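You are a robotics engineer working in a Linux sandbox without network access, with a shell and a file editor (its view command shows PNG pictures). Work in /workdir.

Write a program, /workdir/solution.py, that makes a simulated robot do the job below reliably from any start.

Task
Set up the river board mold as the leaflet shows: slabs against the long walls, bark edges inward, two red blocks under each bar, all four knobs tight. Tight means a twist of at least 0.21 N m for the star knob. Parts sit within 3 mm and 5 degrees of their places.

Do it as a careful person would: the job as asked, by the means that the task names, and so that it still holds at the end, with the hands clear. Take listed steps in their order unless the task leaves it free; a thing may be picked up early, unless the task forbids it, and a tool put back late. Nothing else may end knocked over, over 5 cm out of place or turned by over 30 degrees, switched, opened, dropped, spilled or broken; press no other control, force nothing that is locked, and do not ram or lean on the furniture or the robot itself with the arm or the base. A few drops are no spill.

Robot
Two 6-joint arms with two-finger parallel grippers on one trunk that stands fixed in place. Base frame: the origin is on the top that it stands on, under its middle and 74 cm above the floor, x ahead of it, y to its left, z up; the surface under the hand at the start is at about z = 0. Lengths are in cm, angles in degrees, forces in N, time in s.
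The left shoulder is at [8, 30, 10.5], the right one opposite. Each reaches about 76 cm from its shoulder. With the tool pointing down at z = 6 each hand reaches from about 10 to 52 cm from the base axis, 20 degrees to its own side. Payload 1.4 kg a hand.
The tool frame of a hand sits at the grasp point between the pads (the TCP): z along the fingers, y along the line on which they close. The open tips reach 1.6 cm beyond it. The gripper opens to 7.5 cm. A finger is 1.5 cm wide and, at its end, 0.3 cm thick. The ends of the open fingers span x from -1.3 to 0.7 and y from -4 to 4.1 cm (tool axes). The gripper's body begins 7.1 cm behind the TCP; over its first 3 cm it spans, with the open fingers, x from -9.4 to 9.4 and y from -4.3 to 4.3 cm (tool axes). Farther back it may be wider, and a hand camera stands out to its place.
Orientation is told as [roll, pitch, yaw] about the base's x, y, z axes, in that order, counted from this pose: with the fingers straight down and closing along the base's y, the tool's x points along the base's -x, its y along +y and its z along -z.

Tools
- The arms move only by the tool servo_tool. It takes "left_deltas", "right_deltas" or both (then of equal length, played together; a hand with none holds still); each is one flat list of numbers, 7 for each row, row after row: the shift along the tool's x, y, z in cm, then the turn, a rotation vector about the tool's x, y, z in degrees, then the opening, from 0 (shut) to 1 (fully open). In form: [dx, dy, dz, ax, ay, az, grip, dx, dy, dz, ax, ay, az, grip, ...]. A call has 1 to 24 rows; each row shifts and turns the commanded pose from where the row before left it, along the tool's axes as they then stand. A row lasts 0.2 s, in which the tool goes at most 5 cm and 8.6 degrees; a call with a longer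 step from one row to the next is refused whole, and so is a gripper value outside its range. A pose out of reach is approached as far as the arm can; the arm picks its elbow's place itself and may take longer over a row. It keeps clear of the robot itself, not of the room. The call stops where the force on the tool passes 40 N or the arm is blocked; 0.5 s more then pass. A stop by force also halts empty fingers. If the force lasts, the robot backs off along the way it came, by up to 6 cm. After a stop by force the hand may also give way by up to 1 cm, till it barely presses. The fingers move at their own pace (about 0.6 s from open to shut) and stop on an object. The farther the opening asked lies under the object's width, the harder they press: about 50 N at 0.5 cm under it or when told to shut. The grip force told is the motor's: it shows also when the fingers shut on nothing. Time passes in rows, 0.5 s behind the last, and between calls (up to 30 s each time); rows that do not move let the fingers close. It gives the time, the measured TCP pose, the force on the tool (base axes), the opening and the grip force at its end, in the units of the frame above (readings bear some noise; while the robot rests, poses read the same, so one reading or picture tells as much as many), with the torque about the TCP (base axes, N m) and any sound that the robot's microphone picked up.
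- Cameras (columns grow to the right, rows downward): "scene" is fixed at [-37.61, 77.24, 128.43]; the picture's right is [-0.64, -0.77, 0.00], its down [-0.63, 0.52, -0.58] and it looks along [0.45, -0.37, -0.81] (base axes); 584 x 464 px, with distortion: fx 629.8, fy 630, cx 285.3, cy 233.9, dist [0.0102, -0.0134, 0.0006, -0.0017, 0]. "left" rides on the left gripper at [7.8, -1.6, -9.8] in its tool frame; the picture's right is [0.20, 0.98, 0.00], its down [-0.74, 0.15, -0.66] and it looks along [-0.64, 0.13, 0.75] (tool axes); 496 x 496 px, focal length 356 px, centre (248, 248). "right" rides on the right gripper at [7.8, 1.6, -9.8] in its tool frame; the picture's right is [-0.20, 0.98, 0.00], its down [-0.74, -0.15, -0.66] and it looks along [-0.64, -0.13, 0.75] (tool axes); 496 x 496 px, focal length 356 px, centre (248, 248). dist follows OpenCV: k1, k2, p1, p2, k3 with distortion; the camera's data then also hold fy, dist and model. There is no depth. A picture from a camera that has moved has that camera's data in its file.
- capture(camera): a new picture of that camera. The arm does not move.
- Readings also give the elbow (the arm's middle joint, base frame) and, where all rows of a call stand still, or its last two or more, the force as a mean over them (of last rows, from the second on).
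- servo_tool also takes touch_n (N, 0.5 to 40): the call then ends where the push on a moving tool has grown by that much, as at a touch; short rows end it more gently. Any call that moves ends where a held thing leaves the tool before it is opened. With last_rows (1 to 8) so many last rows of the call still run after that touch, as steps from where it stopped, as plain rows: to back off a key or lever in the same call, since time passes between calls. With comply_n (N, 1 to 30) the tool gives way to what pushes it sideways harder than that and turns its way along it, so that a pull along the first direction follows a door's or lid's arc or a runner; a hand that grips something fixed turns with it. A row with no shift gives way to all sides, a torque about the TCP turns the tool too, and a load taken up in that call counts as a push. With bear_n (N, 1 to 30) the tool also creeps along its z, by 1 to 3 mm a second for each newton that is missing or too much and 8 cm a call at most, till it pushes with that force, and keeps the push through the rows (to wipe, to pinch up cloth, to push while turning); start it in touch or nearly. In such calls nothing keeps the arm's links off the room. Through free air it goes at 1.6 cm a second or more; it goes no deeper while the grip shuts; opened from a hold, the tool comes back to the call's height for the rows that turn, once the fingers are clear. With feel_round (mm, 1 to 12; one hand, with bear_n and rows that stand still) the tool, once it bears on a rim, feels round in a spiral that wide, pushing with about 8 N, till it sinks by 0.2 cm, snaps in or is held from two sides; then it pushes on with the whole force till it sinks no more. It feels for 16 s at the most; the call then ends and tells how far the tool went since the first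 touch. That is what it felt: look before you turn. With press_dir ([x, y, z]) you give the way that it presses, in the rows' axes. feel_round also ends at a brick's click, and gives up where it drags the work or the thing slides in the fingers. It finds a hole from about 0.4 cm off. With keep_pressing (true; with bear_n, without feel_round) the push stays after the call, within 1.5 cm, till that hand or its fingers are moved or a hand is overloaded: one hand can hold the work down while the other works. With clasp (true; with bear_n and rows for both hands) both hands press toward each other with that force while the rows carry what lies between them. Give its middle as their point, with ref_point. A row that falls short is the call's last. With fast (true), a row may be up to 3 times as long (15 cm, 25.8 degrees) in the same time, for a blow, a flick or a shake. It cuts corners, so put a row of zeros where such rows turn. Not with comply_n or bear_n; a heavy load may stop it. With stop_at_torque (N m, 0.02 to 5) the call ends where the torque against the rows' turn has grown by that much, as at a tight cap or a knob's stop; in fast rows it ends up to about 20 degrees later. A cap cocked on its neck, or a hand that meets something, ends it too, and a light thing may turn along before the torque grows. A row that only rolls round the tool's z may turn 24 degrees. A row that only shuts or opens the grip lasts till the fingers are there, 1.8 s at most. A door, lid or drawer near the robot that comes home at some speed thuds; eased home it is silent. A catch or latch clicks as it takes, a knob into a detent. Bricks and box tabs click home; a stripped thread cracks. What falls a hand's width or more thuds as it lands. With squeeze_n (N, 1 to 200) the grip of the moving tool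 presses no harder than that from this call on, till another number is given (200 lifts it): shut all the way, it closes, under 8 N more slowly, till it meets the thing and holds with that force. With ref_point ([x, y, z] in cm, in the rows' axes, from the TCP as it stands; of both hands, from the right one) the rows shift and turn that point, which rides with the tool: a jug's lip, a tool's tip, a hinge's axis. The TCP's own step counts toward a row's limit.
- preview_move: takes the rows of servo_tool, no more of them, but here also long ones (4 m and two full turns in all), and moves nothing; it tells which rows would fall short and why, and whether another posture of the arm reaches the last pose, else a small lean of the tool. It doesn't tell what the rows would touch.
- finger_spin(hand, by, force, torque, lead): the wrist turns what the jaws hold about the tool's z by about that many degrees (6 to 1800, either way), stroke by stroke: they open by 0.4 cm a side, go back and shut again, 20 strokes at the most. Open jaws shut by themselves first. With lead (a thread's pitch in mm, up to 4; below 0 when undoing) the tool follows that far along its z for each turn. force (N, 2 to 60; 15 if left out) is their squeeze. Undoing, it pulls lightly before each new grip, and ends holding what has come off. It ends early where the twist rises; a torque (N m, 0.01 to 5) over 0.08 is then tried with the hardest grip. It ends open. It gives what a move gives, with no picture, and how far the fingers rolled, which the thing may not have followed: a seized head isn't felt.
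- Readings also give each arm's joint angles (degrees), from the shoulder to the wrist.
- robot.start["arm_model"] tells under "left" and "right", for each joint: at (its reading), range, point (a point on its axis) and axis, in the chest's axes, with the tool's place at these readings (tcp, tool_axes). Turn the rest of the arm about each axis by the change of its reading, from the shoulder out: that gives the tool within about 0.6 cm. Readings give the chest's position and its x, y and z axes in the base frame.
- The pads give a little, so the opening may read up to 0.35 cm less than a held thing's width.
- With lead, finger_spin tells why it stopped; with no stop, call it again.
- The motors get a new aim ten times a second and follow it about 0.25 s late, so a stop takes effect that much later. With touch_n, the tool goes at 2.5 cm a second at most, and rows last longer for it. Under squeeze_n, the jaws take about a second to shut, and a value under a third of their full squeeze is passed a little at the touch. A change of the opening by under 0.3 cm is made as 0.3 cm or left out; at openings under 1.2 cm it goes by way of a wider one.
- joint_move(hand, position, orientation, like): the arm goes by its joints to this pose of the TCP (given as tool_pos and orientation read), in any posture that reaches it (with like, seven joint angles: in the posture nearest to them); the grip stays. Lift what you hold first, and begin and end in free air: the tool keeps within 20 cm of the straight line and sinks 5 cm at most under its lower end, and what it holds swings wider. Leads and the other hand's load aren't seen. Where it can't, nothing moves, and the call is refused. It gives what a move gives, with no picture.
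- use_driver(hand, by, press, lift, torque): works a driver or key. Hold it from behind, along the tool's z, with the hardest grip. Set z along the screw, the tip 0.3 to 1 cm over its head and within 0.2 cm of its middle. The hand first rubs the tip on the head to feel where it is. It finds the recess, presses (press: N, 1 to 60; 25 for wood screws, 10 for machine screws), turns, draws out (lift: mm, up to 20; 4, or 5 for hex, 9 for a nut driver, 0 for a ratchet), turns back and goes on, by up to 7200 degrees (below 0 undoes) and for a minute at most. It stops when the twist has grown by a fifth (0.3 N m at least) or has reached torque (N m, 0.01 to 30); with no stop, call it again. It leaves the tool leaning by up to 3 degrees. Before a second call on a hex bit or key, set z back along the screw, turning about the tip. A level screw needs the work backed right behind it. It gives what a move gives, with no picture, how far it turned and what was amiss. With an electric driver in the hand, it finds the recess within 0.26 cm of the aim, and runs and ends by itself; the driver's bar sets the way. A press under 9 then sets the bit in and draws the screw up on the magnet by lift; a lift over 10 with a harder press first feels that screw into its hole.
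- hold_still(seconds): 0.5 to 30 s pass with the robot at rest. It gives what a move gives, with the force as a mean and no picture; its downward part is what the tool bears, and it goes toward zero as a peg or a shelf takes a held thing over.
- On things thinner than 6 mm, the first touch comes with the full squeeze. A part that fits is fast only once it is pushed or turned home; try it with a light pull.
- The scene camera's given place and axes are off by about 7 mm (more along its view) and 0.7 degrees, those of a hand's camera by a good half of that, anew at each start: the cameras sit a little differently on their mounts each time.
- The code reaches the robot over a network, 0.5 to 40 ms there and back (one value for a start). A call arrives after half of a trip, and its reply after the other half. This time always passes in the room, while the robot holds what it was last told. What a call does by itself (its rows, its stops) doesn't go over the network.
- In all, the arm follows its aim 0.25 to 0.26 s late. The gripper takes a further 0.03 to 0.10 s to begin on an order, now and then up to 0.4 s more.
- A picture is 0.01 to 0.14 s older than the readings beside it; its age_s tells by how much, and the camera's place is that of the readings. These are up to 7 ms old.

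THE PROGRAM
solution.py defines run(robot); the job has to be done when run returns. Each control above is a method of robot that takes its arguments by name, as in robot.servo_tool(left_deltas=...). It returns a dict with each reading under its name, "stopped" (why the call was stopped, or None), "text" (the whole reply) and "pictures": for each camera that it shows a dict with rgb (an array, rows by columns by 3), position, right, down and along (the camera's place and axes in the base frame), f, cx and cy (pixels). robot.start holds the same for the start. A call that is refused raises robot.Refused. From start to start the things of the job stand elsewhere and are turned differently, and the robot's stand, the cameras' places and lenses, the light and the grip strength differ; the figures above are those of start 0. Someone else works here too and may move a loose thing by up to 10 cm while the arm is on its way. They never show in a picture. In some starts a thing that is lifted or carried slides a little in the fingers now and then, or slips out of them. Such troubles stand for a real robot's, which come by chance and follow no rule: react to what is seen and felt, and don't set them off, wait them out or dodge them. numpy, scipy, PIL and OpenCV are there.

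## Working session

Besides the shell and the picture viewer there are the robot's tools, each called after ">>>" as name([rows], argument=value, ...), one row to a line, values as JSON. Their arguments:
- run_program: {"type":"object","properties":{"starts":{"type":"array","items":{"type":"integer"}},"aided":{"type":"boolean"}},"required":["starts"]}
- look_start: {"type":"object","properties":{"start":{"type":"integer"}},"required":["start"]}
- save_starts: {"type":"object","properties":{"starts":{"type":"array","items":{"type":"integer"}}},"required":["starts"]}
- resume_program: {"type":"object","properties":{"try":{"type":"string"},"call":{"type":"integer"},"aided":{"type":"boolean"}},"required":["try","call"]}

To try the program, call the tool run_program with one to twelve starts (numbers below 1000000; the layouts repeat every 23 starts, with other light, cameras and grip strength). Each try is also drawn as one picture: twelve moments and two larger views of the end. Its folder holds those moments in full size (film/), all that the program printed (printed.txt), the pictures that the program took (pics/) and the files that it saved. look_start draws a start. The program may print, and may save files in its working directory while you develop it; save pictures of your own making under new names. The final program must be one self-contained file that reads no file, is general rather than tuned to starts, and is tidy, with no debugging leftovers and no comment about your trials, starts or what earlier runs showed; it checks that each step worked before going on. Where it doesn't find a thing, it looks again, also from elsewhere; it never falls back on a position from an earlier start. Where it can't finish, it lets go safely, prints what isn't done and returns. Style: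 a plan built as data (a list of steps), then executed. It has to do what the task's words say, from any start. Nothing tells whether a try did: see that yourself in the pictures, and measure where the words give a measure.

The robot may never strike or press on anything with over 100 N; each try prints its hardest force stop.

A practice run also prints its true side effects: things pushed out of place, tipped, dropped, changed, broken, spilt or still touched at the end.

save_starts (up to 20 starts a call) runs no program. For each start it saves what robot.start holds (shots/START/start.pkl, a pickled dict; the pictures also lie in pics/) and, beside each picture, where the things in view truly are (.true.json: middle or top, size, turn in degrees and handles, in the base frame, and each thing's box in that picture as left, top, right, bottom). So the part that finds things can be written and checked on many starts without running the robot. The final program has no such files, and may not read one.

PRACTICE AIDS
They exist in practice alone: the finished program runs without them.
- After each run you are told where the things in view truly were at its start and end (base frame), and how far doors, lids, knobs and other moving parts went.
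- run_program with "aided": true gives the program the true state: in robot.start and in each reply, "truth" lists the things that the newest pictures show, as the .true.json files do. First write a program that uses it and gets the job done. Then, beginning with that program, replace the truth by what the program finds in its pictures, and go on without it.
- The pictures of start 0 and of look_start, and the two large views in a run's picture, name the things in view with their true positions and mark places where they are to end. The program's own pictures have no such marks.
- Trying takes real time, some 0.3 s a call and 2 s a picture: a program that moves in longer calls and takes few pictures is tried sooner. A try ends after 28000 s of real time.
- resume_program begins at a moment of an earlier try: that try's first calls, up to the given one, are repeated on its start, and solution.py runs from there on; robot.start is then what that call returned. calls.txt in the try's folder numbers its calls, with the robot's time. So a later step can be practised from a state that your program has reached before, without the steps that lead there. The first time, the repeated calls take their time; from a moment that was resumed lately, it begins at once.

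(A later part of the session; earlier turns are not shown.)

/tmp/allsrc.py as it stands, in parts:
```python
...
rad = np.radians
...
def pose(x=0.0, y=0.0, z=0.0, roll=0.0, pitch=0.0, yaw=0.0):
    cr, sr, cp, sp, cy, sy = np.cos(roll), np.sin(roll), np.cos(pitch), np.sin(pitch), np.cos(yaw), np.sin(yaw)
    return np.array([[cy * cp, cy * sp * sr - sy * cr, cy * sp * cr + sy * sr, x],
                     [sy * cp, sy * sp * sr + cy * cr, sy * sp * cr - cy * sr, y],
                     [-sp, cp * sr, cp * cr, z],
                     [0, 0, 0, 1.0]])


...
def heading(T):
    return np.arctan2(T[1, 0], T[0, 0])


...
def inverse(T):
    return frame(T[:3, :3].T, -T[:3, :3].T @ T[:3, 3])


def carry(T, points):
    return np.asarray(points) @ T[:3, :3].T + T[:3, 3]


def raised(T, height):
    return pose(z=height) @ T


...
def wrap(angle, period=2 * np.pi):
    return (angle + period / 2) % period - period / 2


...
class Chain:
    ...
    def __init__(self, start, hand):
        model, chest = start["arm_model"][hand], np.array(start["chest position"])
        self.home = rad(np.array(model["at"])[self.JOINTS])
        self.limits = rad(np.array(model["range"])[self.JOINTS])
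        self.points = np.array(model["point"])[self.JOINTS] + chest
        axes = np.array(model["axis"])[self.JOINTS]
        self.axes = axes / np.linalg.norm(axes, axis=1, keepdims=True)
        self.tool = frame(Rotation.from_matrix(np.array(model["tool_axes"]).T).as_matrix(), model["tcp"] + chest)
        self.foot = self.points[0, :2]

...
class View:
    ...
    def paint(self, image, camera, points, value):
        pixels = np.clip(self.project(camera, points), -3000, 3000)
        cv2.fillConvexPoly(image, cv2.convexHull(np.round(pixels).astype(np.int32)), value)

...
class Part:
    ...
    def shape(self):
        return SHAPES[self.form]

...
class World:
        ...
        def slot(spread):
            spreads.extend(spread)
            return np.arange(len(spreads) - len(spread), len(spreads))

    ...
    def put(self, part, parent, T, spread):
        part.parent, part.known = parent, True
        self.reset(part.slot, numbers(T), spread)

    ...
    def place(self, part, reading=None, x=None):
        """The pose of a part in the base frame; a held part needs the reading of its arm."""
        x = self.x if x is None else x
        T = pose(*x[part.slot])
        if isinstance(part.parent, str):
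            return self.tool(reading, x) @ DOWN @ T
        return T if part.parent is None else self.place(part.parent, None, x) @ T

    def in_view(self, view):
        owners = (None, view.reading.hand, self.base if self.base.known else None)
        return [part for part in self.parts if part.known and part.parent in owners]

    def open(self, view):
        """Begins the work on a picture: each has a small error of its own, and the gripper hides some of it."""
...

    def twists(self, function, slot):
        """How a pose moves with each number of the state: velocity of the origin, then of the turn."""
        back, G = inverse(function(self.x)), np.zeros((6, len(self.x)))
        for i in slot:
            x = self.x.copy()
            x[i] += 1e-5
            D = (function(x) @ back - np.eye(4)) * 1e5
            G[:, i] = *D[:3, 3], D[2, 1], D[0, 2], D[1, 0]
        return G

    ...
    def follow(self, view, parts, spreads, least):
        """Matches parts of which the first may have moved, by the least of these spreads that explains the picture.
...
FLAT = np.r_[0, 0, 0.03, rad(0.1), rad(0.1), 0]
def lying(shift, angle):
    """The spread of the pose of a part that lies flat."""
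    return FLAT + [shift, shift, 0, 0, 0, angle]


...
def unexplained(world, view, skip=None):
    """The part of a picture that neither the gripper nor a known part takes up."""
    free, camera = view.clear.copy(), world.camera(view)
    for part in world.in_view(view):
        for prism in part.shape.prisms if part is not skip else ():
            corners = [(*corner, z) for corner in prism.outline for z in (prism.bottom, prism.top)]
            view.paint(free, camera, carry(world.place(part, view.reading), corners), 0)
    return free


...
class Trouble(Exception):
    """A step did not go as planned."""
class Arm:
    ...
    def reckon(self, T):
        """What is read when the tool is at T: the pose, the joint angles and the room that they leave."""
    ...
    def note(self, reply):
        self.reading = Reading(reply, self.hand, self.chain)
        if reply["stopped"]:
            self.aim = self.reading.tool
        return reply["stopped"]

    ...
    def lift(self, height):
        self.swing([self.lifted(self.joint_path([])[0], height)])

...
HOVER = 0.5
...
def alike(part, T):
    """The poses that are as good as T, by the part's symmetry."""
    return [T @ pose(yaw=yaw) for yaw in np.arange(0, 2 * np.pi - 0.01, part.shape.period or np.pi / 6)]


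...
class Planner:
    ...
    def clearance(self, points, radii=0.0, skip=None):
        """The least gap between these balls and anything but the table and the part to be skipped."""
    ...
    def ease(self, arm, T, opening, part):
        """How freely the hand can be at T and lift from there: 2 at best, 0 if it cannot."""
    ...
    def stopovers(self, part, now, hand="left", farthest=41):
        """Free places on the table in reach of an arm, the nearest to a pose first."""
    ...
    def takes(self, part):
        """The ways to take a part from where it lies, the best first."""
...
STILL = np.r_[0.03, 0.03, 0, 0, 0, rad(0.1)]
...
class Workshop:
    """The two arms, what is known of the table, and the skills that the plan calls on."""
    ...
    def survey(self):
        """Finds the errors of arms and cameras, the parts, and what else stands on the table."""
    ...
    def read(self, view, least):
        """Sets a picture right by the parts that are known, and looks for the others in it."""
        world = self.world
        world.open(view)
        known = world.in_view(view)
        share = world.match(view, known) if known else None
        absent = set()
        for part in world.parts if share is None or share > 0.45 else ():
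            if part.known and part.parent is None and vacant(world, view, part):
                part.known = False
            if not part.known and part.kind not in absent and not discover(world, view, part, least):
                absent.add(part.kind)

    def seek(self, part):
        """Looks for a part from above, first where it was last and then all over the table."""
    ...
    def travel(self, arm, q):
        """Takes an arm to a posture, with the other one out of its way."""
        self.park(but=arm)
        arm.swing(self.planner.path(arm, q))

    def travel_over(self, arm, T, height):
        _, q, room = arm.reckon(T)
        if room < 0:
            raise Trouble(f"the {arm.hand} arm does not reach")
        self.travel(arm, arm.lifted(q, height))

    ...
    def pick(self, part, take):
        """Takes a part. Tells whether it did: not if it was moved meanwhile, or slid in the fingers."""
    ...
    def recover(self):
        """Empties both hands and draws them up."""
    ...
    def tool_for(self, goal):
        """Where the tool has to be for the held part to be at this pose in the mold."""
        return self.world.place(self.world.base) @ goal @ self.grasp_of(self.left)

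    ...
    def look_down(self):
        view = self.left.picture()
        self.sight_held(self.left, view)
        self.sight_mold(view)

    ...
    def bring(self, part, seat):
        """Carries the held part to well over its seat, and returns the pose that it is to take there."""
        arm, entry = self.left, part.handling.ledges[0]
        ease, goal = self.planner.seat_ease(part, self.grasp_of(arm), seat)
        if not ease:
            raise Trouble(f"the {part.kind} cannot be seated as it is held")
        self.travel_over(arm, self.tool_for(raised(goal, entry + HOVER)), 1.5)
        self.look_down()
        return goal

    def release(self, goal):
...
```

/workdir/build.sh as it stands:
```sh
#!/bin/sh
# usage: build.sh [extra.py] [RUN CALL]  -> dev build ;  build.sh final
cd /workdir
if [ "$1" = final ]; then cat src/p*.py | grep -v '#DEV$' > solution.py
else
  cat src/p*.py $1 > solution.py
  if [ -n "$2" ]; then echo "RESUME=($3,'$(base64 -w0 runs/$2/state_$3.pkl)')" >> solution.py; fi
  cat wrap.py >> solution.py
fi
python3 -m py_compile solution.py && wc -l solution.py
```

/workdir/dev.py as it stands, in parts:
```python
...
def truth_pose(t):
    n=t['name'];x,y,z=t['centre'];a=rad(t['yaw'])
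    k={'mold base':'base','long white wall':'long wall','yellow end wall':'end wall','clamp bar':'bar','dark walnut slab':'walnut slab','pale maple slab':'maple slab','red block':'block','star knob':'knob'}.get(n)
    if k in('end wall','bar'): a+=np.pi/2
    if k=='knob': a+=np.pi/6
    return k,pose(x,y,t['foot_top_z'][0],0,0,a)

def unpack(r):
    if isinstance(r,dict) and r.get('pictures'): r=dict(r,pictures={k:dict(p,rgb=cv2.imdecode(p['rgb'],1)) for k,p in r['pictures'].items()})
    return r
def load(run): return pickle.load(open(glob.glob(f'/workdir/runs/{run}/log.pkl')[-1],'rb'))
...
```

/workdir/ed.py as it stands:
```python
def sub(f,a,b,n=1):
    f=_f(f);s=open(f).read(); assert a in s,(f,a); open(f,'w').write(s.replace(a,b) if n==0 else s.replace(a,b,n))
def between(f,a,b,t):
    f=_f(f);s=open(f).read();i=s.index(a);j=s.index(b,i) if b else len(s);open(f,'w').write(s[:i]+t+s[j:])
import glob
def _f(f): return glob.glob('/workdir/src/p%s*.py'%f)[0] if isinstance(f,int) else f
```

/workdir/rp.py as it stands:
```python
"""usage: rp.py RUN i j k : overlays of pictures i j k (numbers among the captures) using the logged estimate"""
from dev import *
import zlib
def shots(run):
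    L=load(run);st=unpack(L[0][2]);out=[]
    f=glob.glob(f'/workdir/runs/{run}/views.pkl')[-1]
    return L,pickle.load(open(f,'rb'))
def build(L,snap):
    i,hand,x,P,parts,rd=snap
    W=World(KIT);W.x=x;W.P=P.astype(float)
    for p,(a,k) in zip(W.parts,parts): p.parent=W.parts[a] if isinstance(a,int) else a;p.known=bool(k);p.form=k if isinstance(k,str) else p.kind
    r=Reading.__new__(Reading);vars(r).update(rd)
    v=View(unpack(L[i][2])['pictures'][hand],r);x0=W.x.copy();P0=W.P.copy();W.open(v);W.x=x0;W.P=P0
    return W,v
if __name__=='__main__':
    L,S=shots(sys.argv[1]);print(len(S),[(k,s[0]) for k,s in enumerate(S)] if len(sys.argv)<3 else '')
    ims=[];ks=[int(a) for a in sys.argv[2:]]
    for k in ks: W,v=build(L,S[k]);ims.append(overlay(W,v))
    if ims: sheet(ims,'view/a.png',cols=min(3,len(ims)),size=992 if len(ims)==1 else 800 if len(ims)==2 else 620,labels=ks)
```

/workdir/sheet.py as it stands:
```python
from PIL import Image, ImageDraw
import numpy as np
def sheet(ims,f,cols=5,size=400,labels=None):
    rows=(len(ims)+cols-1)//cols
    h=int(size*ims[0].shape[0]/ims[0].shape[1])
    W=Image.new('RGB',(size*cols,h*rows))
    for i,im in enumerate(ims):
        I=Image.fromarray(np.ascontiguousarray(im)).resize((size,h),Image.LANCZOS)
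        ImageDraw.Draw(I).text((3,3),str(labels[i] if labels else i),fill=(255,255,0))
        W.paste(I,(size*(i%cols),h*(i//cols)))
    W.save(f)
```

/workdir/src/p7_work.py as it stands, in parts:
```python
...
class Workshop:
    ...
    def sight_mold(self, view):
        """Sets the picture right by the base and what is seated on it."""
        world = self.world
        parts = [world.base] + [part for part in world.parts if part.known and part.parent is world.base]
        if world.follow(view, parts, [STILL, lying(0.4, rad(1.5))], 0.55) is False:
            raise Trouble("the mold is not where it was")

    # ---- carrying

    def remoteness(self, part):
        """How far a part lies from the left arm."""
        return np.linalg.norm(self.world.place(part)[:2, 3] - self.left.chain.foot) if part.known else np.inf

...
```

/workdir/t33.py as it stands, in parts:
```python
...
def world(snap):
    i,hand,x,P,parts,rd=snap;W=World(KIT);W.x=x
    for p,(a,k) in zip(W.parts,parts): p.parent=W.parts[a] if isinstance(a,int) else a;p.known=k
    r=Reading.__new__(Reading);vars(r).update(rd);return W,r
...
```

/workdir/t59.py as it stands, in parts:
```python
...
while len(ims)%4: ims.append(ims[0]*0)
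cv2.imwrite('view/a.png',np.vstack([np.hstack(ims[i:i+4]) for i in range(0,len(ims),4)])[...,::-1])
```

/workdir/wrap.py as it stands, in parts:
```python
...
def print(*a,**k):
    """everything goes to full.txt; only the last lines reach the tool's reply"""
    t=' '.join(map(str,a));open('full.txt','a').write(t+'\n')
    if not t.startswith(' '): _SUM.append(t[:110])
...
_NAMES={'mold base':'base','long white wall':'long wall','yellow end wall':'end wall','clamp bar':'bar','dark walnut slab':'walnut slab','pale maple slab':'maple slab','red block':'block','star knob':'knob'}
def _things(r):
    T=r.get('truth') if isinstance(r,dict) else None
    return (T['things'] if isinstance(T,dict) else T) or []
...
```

```bash
cd /workdir && python3 - <<'E'
from ed import *
sub(7,'''        world = self.world
        parts = [world.base] + [part for part in world.parts if part.known and part.parent is world.base]
''','''        world, held = self.world, self.left.held
        if held:
            free = np.ones_like(view.clear)
            world.blot(view, free, held)
            view.clear &= cv2.erode(free, np.ones((11, 11), np.uint8))
        parts = [world.base] + [part for part in world.parts if part.known and part.parent is world.base]
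''')
sub(3,'''    def twists(self, function, slot):''','''    def blot(self, view, image, part):
        """Sets a mask to zero where the picture shows a part."""
        camera, T = self.camera(view), self.place(part, view.reading)
        for prism in part.shape.prisms:
            view.paint(image, camera, carry(T, [(*xy, z) for xy in prism.outline for z in (prism.bottom, prism.top)]), 0)

    def twists(self, function, slot):''')
between(4,"    free, camera = view.clear.copy(), world.camera(view)","    return free",'''    free = view.clear.copy()
    for part in world.in_view(view):
        if part is not skip:
            world.blot(view, free, part)
''')
sub(7,'''        """Carries the held part to well over its seat, and returns the pose that it is to take there."""
''','''        """Carries the held part to well over its seat, and returns the pose that it is to take there.

        A long wall hides its studs, so they are first sighted from beside.
        """
''')
sub(7,'''        self.travel_over(arm, self.tool_for(raised(goal, entry + HOVER)), 1.5)
        self.look_down()
        return goal
''','''        for aside in (-3.5, 0) if part.kind == "long wall" else (0,):
            T = self.tool_for(goal @ pose(0, aside, entry + HOVER))
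            if not aside or arm.reckon(T)[2] > rad(2):
                self.travel_over(arm, T, 1.5)
                self.look_down()
        return goal
''')
E
cat > t68.py <<'E'
"""slips: when and where"""
from dev import *
for f in sorted(glob.glob('runs/02[678]_*')+glob.glob('runs/03[0-9]_*')):
    try: L=load(f[5:])
    except Exception: continue
    t0=None;n0=0
    for i,(n,k,r) in enumerate(L):
        if not isinstance(r,dict) or n!='servo_tool': continue
        h='left' if 'left_deltas' in k else 'right'
        if k.get('squeeze_n')==200 and k[h+'_deltas'][-1]==0 and r[h+'_grip_width']>.8 and (t0 is None or r['time_s']-t1>0): t0=r['time_s'];p0=np.array(r[h+'_tool_pos']);w=r[h+'_grip_width'];n0+=1;t1=t0
        if r['stopped'] and 'left the tool' in r['stopped']:
            p=np.array(r[h+'_tool_pos']);print(f[5:],i,h,'grasp#%d w %.1f after %.1fs'%(n0,w,r['time_s']-t0),'from',p0,'at',p)
E
python3 t68.py
```

```text
Traceback (most recent call last):
  File "/workdir/t68.py", line 12, in <module>
    p=np.array(r[h+'_tool_pos']);print(f[5:],i,h,'grasp#%d w %.1f after %.1fs'%(n0,w,r['time_s']-t0),'from',p0,'at',p)
                                                                                   ^
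NameError: name 'w' is not defined
```

```bash
cd /workdir && sed -i "s/if k.get('squeeze_n')==200 and k\[h+'_deltas'\]\[-1\]==0/if 'squeeze_n' in k and k['squeeze_n']>10 and k[h+'_deltas'][-1]==0/; s/t0=None;n0=0/t0=0;t1=0;w=0;p0=0;n0=0/" t68.py && python3 t68.py
```

```text
027_start21 51 left grasp#0 w 0.0 after 95.7s from 0 at [33.01 36.13 11.04]
027_start4 404 left grasp#0 w 0.0 after 516.8s from 0 at [ 43.68 -11.5   12.49]
028_start43 518 left grasp#14 w 2.8 after 1.7s from [19.2  77.19  2.34] at [19.32 77.34  4.47]
030_start55 296 left grasp#8 w 3.8 after 2.2s from [28.22  5.15  2.16] at [28.38  5.12 10.5 ]
034_start60 691 left grasp#15 w 2.1 after 3.6s from [34.56 62.68  2.37] at [36.58 52.52 11.82]
034_start67 86 left grasp#2 w 2.6 after 2.2s from [30.32 49.03  2.25] at [29.52 50.79  8.71]
034_start77 56 left grasp#1 w 2.6 after 2.4s from [27.49 46.84  2.41] at [27.32 46.68 11.76]
035_start75 280 left grasp#8 w 3.6 after 1.1s from [38.09  1.68  2.22] at [37.94  1.86  4.19]
035_start78 261 left grasp#8 w 3.7 after 2.3s from [28.07  5.04  2.21] at [28.22  4.96 12.07]
035_start78 504 left grasp#16 w 2.1 after 1.4s from [21.39 61.03  1.94] at [21.38 60.95  3.82]
```

```bash
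cd /workdir && ls -lt x*.py | head -4; cat x9.py | head -60; diff <(grep -A14 "def stand_up" runs/029_start24/solution.py) <(grep -A14 "def stand_up" src/p7_work.py) | head -30; grep -n "TIPPING =" runs/029_start24/solution.py; tail -60 runs/029_start24/solution.py | head -0; grep -n "Workshop\.\w* *=" runs/029_start24/solution.py
```

```text
-rw-r--r-- 1 agent agent  759 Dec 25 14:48 x9.py
-rw-r--r-- 1 agent agent  677 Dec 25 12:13 x8.py
-rw-r--r-- 1 agent agent   13 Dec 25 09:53 x7.py
-rw-r--r-- 1 agent agent 1112 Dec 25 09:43 x6.py
def run(robot):
    np.set_printoptions(precision=1,suppress=True,linewidth=200)
    shop=Workshop(robot);arm=shop.left;K='left hand out of reach, approached as far as the arm can'
    for z,roll,pitch,rs in ((8,30,0,np.arange(41,48.1,1)),(8,-30,0,np.arange(41,48.1,1)),(8,30,-12,np.arange(46,53.1,1)),(8,30,-30,np.arange(52,60.1,1))):
        print('  z',z,'roll',roll,'pitch',pitch)
        for r in [36,*rs,36]:
            T=pose(6,30,0,yaw=rad(-32))@pose(r,0,z,pitch=rad(pitch))@pose(yaw=rad(roll))@DOWN
            arm.go([T]);R=arm.reading;qa,_=arm.chain.solve(T,R.q)
            print('  ',r,np.degrees(qa[1:4]),np.degrees(R.q[1:4]),(pose(yaw=rad(32))[:3,:3]@(R.tool-T)[:3,3]),'%.1f'%np.degrees(apart(T,R.tool)[1]),R.force,robot.log[-1][2].get(K,''))
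249:TIPPING = {"fallen long wall": rad(62), "fallen end wall": rad(73)}
1693:Workshop.survey=_s
1696:Workshop.stand_up=_su2
```

```bash
cd /workdir && sed -n 1672,1700p runs/029_start24/solution.py; grep -A12 "def tumble" runs/029_start24/solution.py; grep -hE "tipped|^ pick .*end wall|^Trouble" runs/029_start24/full.txt | head -8 | cut -c1-170
```

```text
    try:
        shop.survey()
        while steps and carry_out(shop, steps[0]):
            steps.pop(0)
        shop.park()
    except (Trouble, robot.Refused) as trouble:
        print("Trouble:", trouble)
        shop.recover()
    print("Not done: " + "; ".join(step.name for step in steps) if steps else "The mold is set up.")
    FINAL(shop)  #DEV
# deliberately tip one long wall and one end wall, then seat all walls
del PLAN[2:]
def _tip(shop,part,angle):
    TIPPING[part.kind]=rad(angle);shop.stand_up(part);print('TIPPED',part.kind);checkpoint(shop)
_survey=Workshop.survey
def _s(shop):
    _survey(shop)
    for kind,angle in(('long wall',55),('end wall',40)):
        part=min((p for p in shop.world.parts if p.kind==kind),key=shop.remoteness)
        try: _tip(shop,part,angle);shop.seek(part);print('seen as',part.form)
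        except Trouble as t: print('tip failed',t);shop.recover()
Workshop.survey=_s
_su=Workshop.stand_up
def _su2(shop,part): print('stand up',part.form);_su(shop,part)
Workshop.stand_up=_su2


# ======== DEV WRAPPER
import pickle as _pk, time as _tm, traceback as _tb
    def tumble(self, part):
        """A take of a part that lies on its side, and a pose on the table from which it falls upright."""
        half, takes = part.shape.high[1], self.takes(part)
        tips = [pose(y=-side * half) @ hinge(np.array([0, side * half, 0]), np.eye(3)[0], -side * TIPPING[part.form])
                for side in (-1, 1)]
        for wanted in (1.7, 0.6) if takes else ():
            for spot, take, tip in itertools.product(self.stopovers(part, self.world.place(part)), takes[:2], tips):
                T = spot @ tip @ take.grasp
                if all(self.ease(take.arm, at, part.handling.width + 0.5, part) > wanted for at in (T, drawn_back(T))):
                    return take, spot @ tip
        raise Trouble(f"no way to stand the {part.kind} up was found")

    def route(self, part, seats):
 tipped [-0.11 -0.28 -0.02 -0.02  0.    0.01] [-91.7  33.4 102.1  69.6  39.8 -38.2] [ 1.2 -1.5  2.7]
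 pick end wall left [39.41 66.54  0.14] moved 0.57 0.0
 tipped [ 0.06 -0.2   0.04 -0.   -0.   -0.  ] [-96.8  29.5  97.1  61.2  50.9 -27.8] [-1.2  1.2  3. ]
 tipped [-0.04 -0.15 -0.01 -0.01 -0.    0.01] [-94.8  39.2  97.   78.4  35.6 -45.8] [ 0.5 -0.8  1.4]
 pick fallen end wall left [ 9.76 62.85  1.09] moved 1.72 3.4
 pick fallen end wall left [ 9.66 62.88  1.08] moved 0.11 0.2
 tipped [ 0.09  0.14  0.05  0.01 -0.   -0.  ] [-58.8  33.9 114.7  40.2 164.3   9.5] [-0.8 -0.6  4.2]
 pick fallen end wall left [ 5.22 63.62  1.07] moved 0.07 0.2
```

```bash
cd /workdir && cat > t69.py <<'E'
"""things that jump in the truth while not near a hand"""
from dev import *
for f in sorted(glob.glob('runs/02[78]_*')+glob.glob('runs/03[045]_*')):
    try: L=load(f[5:])
    except Exception: continue
    out=[l.strip()[:70] for l in open(f+'/full.txt') if l.startswith(' pick') and float(l.split()[-2])>1.5]
    B=[(i,t['centre'][:2],t['yaw']) for i,(n,k,r) in enumerate(L) if isinstance(r,dict) and r.get('truth') for t in (r['truth']['things'] if isinstance(r['truth'],dict) else r['truth']) if t['name']=='mold base']
    d=np.linalg.norm(np.subtract(B[0][1],B[-1][1])) if B else -1
    if out or d>.5: print(f[5:],'base %.1f'%d,[(o.split(' [')[0][5:],o.split('moved')[-1]) for o in out])
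E
python3 t69.py | cut -c1-200
```

```text
027_start0 base 0.0 [('maple slab left', ' 6.83 2.5')]
027_start21 base 0.0 [('maple slab left', ' 6.53 1.6')]
027_start22 base 0.0 [('block right', ' 9.34 0.1')]
028_start23 base 0.0 [('block left', ' 6.34 0.1')]
030_start50 base 0.1 [('bar left', ' 8.53 163.0')]
030_start52 base 0.0 [('long wall left', ' 7.81 0.2')]
030_start54 base 0.4 [('block left', ' 8.47 0.2')]
030_start55 base 0.0 [('block left', ' 5.29 0.0'), ('block left', ' 4.55 0.1')]
034_start58 base 0.1 [('block left', ' 7.71 0.1')]
034_start64 base 0.1 [('knob left', ' 5.71 4.1')]
034_start68 base 0.0 [('block left', ' 6.15 0.1'), ('block left', ' 2.85 0.1')]
035_start69 base 0.0 [('maple slab left', ' 4.71 0.5'), ('maple slab left', ' 3.84 1.1')]
035_start73 base 0.1 [('knob left', ' 8.85 0.8')]
035_start76 base 0.0 [('block left', ' 7.05 0.1')]
```

```bash
cd /workdir && python3 - <<'E'
from ed import *
sub(7,'''        if world.follow(view, parts, [STILL, lying(0.4, rad(1.5))], 0.55) is False:
            raise Trouble("the mold is not where it was")
''','''        if world.follow(view, parts, [STILL, lying(0.4, rad(1.5))], 0.55) is False:
            yaw = world.base.slot[5]
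            before = world.x[yaw]
            self.left.lift(3.0)
            self.seek(world.base)
            world.x[yaw] = before + wrap(world.x[yaw] - before, world.base.shape.period)
            raise Trouble("the mold was not where it was expected")
''')
E
cat > x10.py <<'E'
# drop test
def run(robot):
    np.set_printoptions(precision=1,suppress=True,linewidth=200)
    shop=Workshop(robot);shop.survey();W=shop.world;rng=np.random.default_rng(int(abs(W.x[0])*1e6))
    for kind in('end wall','knob','end wall','knob','maple slab','block','end wall','knob'):
        try:
            parts=[p for p in W.parts if p.kind==kind and p.form==kind and p.known]
            if not parts: continue
            part=min(parts,key=shop.remoteness);take=next(t for t in shop.planner.takes(part) if t.arm is shop.left)
            if not shop.pick(part,take): continue
            arm=shop.left
            spot=next(g for s in shop.planner.stopovers(part,W.place(part,arm.reading)) if shop.planner.clearance(s[None,:3,3],skip=part)>7 for g in alike(part,s) if shop.planner.ease(arm,g@take.grasp,7.5,part)>1)
            a=rng.uniform(0,6.28);h=rng.uniform(5,10);v=rng.choice([0,2.,3.]);d=pose(v*np.cos(a),v*np.sin(a));T=raised(spot@take.grasp,h)
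            shop.travel(arm,arm.reckon(inverse(d@d)@T)[1])
            step=inverse(arm.aim)@d@arm.aim;rows=[]
            for g in(0,0,.9,.9): rows+=[*map(float,step[:3,3]),0,0,0,g];arm.aim=arm.aim@step
            arm.opening=6.75;arm.note(robot.servo_tool(left_deltas=rows))
            W.put(part,None,spot,FLAT);arm.held=None;arm.lift(4)
            try: shop.seek(part);seen=part.form
            except Trouble: seen='NOT FOUND'
            c=[t for l in robot.log[::-1][:40] for t in _things(l[2]) if _NAMES.get(t['name'])==kind and np.linalg.norm(np.subtract(t['centre'][:2],spot[:2,3]))<9]
            print('%s h%.0f v%.0f/%.0f %s tilt %s'%(kind[:3],h,v,np.degrees(wrap(a-heading(spot),np.pi)),seen[:6],c[0].get('tilt') if c else '?'))
        except (Trouble,StopIteration) as t: print('T',t);shop.recover()
E
./build.sh x10.py
```

```text
1894 solution.py
```

>>> run_program(starts=[0,1,3,6], aided=true)

```text
start 0: the program ran to its end; ended at 625 s after 310 calls; force stops 0; side effects: none; picture: runs/036_start0/film.png
truly, at the start (base frame, cm): mold base middle [34.3, 31.3, 3.8], turned -9.0 degrees; long white wall middle [40.1, 49.8, 1.5], turned -1.0 degrees; yellow end wall middle [12.4, 55.2, 1.5], turned -136.0 degrees; clamp bar middle [40.6, 63.4, 0.5], turned -98.0 degrees; long white wall middle [38.4, 56.7, 1.5], turned 0.0 degrees; yellow end wall middle [41.0, 72.5, 1.5], turned -83.0 degrees; clamp bar middle [37.0, -4.3, 0.5], turned 91.0 degrees; dark walnut slab middle [42.8, 12.7, 0.9], turned -178.0 degrees; pale maple slab middle [34.6, 2.2, 0.9], turned -179.0 degrees; red block middle [11.8, 1.2, 0.6], turned -50.0 degrees; red block middle [19.7, -2.1, 0.6], turned 27.0 degrees; red block middle [37.9, -14.1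, 0.6], turned -108.0 degrees; red block middle [49.2, -5.6, 0.6], turned -107.0 degrees; star knob middle [24.9, 76.4, 1.0], turned 14.0 degrees; star knob middle [25.9, 71.1, 1.0], turned 168.0 degrees; star knob middle [24.4, -15.7, 1.0], turned -61.0 degrees
truly, at the end (base frame, cm): mold base middle [34.3, 31.3, 3.8], turned -9.0 degrees; long white wall middle [40.1, 49.8, 1.5], turned -1.0 degrees; yellow end wall middle [12.2, 58.7, 1.5], turned -130.0 degrees; clamp bar middle [40.6, 63.4, 0.5], turned -98.0 degrees; long white wall middle [38.4, 56.7, 1.5], turned 0.0 degrees; yellow end wall middle [41.0, 72.5, 1.5], turned -83.0 degrees; clamp bar middle [37.0, -4.3, 0.5], turned 91.0 degrees; dark walnut slab middle [42.8, 12.7, 0.9], turned -178.0 degrees; pale maple slab middle [22.9, 6.1, 0.9], turned 151.0 degrees; red block middle [9.4, -12.7, 0.6], turned 7.0 degrees; red block middle [19.7, -2.1, 0.6], turned 27.0 degrees; red block middle [37.9, -14.1, 0.6], turned -108.0 degrees; red block middle [49.2, -5.6, 0.6], turned -107.0 degrees; star knob middle [23.1, 67.8, 1.0], turned -30.0 degrees; star knob middle [18.6, 73.8, 1.4], turned -171.0 degrees; star knob middle [24.4, -15.7, 1.0], turned -61.0 degrees
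survey 17 [-0.3  0.2  0.2  0.2 -1.5  7.9] | end h8 v3/78 end wa tilt 0 | kno h6 v3/5 NOT FO tilt 90 | end h9 v3/69 end wa tilt 0 | kno h7 v0/27 knob tilt 0 | map h8 v2/78 maple  tilt 0 | T the left arm fell short | end h8 v0/-80 end wa tilt 0 | kno h7 v3/-30 knob tilt 0 | calls 311 pics 91 real 701 robot 665

start 1: the program ran to its end; ended at 673 s after 299 calls; force stops 0; side effects: none; picture: runs/036_start1/film.png
truly, at the start (base frame, cm): mold base middle [31.7, 29.6, 3.8], turned -86.0 degrees; long white wall middle [31.4, 50.7, 1.5], turned -1.0 degrees; yellow end wall middle [32.6, 72.9, 1.5], turned -81.0 degrees; clamp bar middle [35.3, 61.8, 0.5], turned -86.0 degrees; long white wall middle [37.7, 56.3, 1.5], turned 5.0 degrees; yellow end wall middle [39.5, 66.8, 1.5], turned -82.0 degrees; clamp bar middle [37.7, -3.7, 0.5], turned -88.0 degrees; dark walnut slab middle [31.9, 9.4, 0.9], turned -180.0 degrees; pale maple slab middle [35.0, 2.6, 0.9], turned 180.0 degrees; red block middle [20.9, -6.3, 0.6], turned 102.0 degrees; red block middle [28.5, -14.6, 0.6], turned -113.0 degrees; red block middle [49.5, 3.7, 0.6], turned 85.0 degrees; red block middle [43.2, -15.1, 0.6], turned -48.0 degrees; star knob middle [23.0, 72.8, 1.0], turned -83.0 degrees; star knob middle [40.4, 80.3, 1.0], turned 66.0 degrees; star knob middle [11.8, -17.8, 1.0], turned -79.0 degrees
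truly, at the end (base frame, cm): mold base middle [31.7, 29.6, 3.8], turned -86.0 degrees; long white wall middle [31.4, 50.7, 1.5], turned -1.0 degrees; yellow end wall middle [9.5, 72.1, 0.6], turned 91.0 degrees; clamp bar middle [35.3, 61.8, 0.5], turned -86.0 degrees; long white wall middle [37.7, 56.3, 1.5], turned 5.0 degrees; yellow end wall middle [15.9, 62.6, 0.6], turned 98.0 degrees; clamp bar middle [37.7, -3.7, 0.5], turned -88.0 degrees; dark walnut slab middle [31.9, 9.4, 0.9], turned -180.0 degrees; pale maple slab middle [13.1, 6.7, 0.9], turned 153.0 degrees; red block middle [21.5, -2.6, 1.2], turned 137.0 degrees; red block middle [28.5, -14.6, 0.6], turned -113.0 degrees; red block middle [49.5, 3.7, 0.6], turned 85.0 degrees; red block middle [43.2, -15.1, 0.6], turned -48.0 degrees; star knob middle [25.8, 77.4, 1.0], turned -84.0 degrees; star knob middle [40.4, 80.3, 1.0], turned 66.0 degrees; star knob middle [11.8, -17.8, 1.0], turned -79.0 degrees
survey 17 [-0.5 -0.1  0.1 -0.  -1.2 -0.4] | end h8 v2/-65 fallen tilt 90 | end h7 v0/44 end wa tilt 0 | T  | map h6 v2/-28 NOT FO tilt 0 | blo h7 v0/79 block tilt 94 | end h7 v0/-53 fallen tilt 90 | T  | calls 300 pics 86 real 743 robot 700

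start 3: the program ran to its end; ended at 650 s after 298 calls; force stops 0; side effects: none; picture: runs/036_start3/film.png
truly, at the start (base frame, cm): mold base middle [29.0, 34.6, 3.8], turned -175.0 degrees; long white wall middle [33.6, 50.4, 1.5], turned 2.0 degrees; yellow end wall middle [16.6, 65.8, 1.5], turned 84.0 degrees; long white wall middle [30.3, 56.4, 1.5], turned 1.0 degrees; yellow end wall middle [36.9, 69.3, 1.5], turned -99.0 degrees; clamp bar middle [38.4, -2.7, 0.5], turned -88.0 degrees; dark walnut slab middle [42.7, 11.3, 0.9], turned -1.0 degrees; pale maple slab middle [38.5, 3.1, 0.9], turned -177.0 degrees; red block middle [18.5, -6.9, 0.6], turned 156.0 degrees; red block middle [15.0, 0.2, 0.6], turned 121.0 degrees; red block middle [38.2, -13.4, 0.6], turned -56.0 degrees; red block middle [44.7, -15.0, 0.6], turned -164.0 degrees; star knob middle [8.2, 74.3, 1.0], turned 150.0 degrees; star knob middle [21.2, 74.4, 1.0], turned 62.0 degrees; star knob middle [6.4, -8.8, 1.0], turned 159.0 degrees; star knob middle [29.8, -15.0, 1.0], turned -156.0 degrees
truly, at the end (base frame, cm): mold base middle [29.0, 34.6, 3.8], turned -175.0 degrees; long white wall middle [33.6, 50.4, 1.5], turned 2.0 degrees; yellow end wall middle [18.0, 63.9, 0.6], turned -96.0 degrees; clamp bar middle [39.3, 63.1, 0.5], turned -96.0 degrees; long white wall middle [30.3, 56.4, 1.5], turned 1.0 degrees; yellow end wall middle [7.0, 52.9, 0.6], turned 76.0 degrees; clamp bar middle [38.4, -2.7, 0.5], turned -88.0 degrees; dark walnut slab middle [42.7, 11.3, 0.9], turned -1.0 degrees; pale maple slab middle [31.2, 2.3, 0.9], turned -177.0 degrees; red block middle [18.5, -6.9, 0.6], turned 156.0 degrees; red block middle [15.4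, 2.4, 0.6], turned 120.0 degrees; red block middle [38.2, -13.4, 0.6], turned -56.0 degrees; red block middle [44.7, -15.0, 0.6], turned -164.0 degrees; star knob middle [8.2, 74.3, 1.0], turned 150.0 degrees; star knob middle [28.9, 5.9, 1.4], turned 162.0 degrees; star knob middle [29.8, -15.0, 1.0], turned -156.0 degrees
survey 17 [-0.7  0.1  0.2  1.6 -1.4 -0.9] | end h7 v0/43 fallen tilt 90 | kno h9 v3/30 knob tilt 0 | end h7 v2/-75 fallen tilt 90 | kno h9 v3/-20 knob tilt 0 | T  | T  | kno h7 v2/24 knob tilt 90 | calls 299 pics 77 real 705 robot 669

start 6: the program ran to its end; ended at 399 s after 204 calls; force stops 0; side effects: none; picture: runs/036_start6/film.png
truly, at the start (base frame, cm): mold base middle [28.8, 30.8, 3.8], turned 179.0 degrees; long white wall middle [36.5, 51.0, 1.5], turned -1.0 degrees; yellow end wall middle [17.5, 64.9, 1.5], turned -67.0 degrees; clamp bar middle [36.9, 63.0, 0.5], turned 79.0 degrees; long white wall middle [35.0, 56.5, 1.5], turned 0.0 degrees; yellow end wall middle [43.5, 73.6, 1.5], turned -84.0 degrees; clamp bar middle [35.0, -5.4, 0.5], turned -90.0 degrees; dark walnut slab middle [31.5, 11.4, 0.9], turned 169.0 degrees; pale maple slab middle [38.6, 2.5, 0.9], turned 174.0 degrees; red block middle [10.4, -11.2, 0.6], turned 24.0 degrees; red block middle [33.0, -14.6, 0.6], turned -88.0 degrees; red block middle [23.6, -0.8, 0.6], turned -168.0 degrees; red block middle [52.5, -5.3, 0.6], turned -71.0 degrees; star knob middle [32.4, 69.4, 1.0], turned 162.0 degrees; star knob middle [20.4, -9.2, 1.0], turned -7.0 degrees; star knob middle [26.8, -15.6, 1.0], turned 123.0 degrees
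truly, at the end (base frame, cm): mold base middle [28.8, 30.8, 3.8], turned 179.0 degrees; long white wall middle [36.5, 51.0, 1.5], turned -1.0 degrees; yellow end wall middle [17.6, 65.0, 1.5], turned -71.0 degrees; clamp bar middle [36.9, 63.0, 0.5], turned 79.0 degrees; long white wall middle [35.0, 56.5, 1.5], turned 0.0 degrees; yellow end wall middle [43.5, 73.6, 1.5], turned -84.0 degrees; clamp bar middle [35.0, -5.4, 0.5], turned -90.0 degrees; dark walnut slab middle [31.5, 11.4, 0.9], turned 169.0 degrees; pale maple slab middle [5.8, 54.4, 0.9], turned -95.0 degrees; red block middle [10.4, -11.2, 0.6], turned 24.0 degrees; red block middle [33.0, -14.6, 0.6], turned -88.0 degrees; red block middle [24.2, 3.2, 0.6], turned -168.0 degrees; star knob middle [32.4, 69.4, 1.0], turned 162.0 degrees; star knob middle [12.4, -2.1, 1.0], turned -147.0 degrees; star knob middle [26.8, -15.6, 1.0], turned 123.0 degrees; yellow paint jar middle [28.0, -32.0, 5.1], turned -112.0 degrees
survey 17 [-0.5  0.   0.3  1.   1.6 -1.1] | end h8 v0/-22 end wa tilt 0 | kno h9 v2/40 knob tilt 0 | end h6 v2/62 end wa tilt 0 | kno h9 v0/-48 knob tilt 0 | map h7 v3/-74 maple  tilt 0 | blo h9 v0/-79 block tilt 0 | end h6 v2/-56 end wa tilt 0 | kno h6 v0/-31 knob tilt 0 | calls 205 pics 50 real 460 robot 424
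```

```bash
cd /workdir && cat > t70.py <<'E'
from dev import *
def crops(run,name,near,size,n,test=lambda t:True):
    L=load(run);out=[]
    for i,(c,k,r) in enumerate(L):
        if c!='capture': continue
        T=r['truth'];T=T['things'] if isinstance(T,dict) else T
        for t in T:
            if t['name']==name and np.linalg.norm(np.subtract(t['centre'][:2],near))<2 and test(t):
                p=unpack(r)['pictures'][k['camera']];A=np.array([p['right'],p['down'],p['along']]);l=A@(np.array(t['centre'])-p['position']);u=l[:2]/l[2]*356+248
                if (u>25).all() and u[0]<470 and u[1]<(380 if size<200 else 420):
                    out.append((l[2],cv2.resize(cv2.getRectSubPix(p['rgb'],(size,size),tuple(map(float,u))),(260,260),interpolation=cv2.INTER_CUBIC)))
    out=[o[1] for o in out];out=[out[int(i)] for i in np.linspace(0,len(out)-1,n)]
    return out
ims=crops('036_start1','pale maple slab',(13.1,6.7),330,5)+crops('036_start0','star knob',(18.6,73.8),80,3,lambda t:t['tilt']>45)+crops('036_start3','star knob',(28.9,5.9),80,1,lambda t:t['tilt']>45)+crops('036_start1','red block',(21.5,-2.6),80,1,lambda t:t['tilt']>45)
cv2.imwrite('view/a.png',np.vstack([np.hstack(ims[:5]),np.hstack(ims[5:])])[...,::-1])
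E
python3 t70.py
```

```text
(no output)
```

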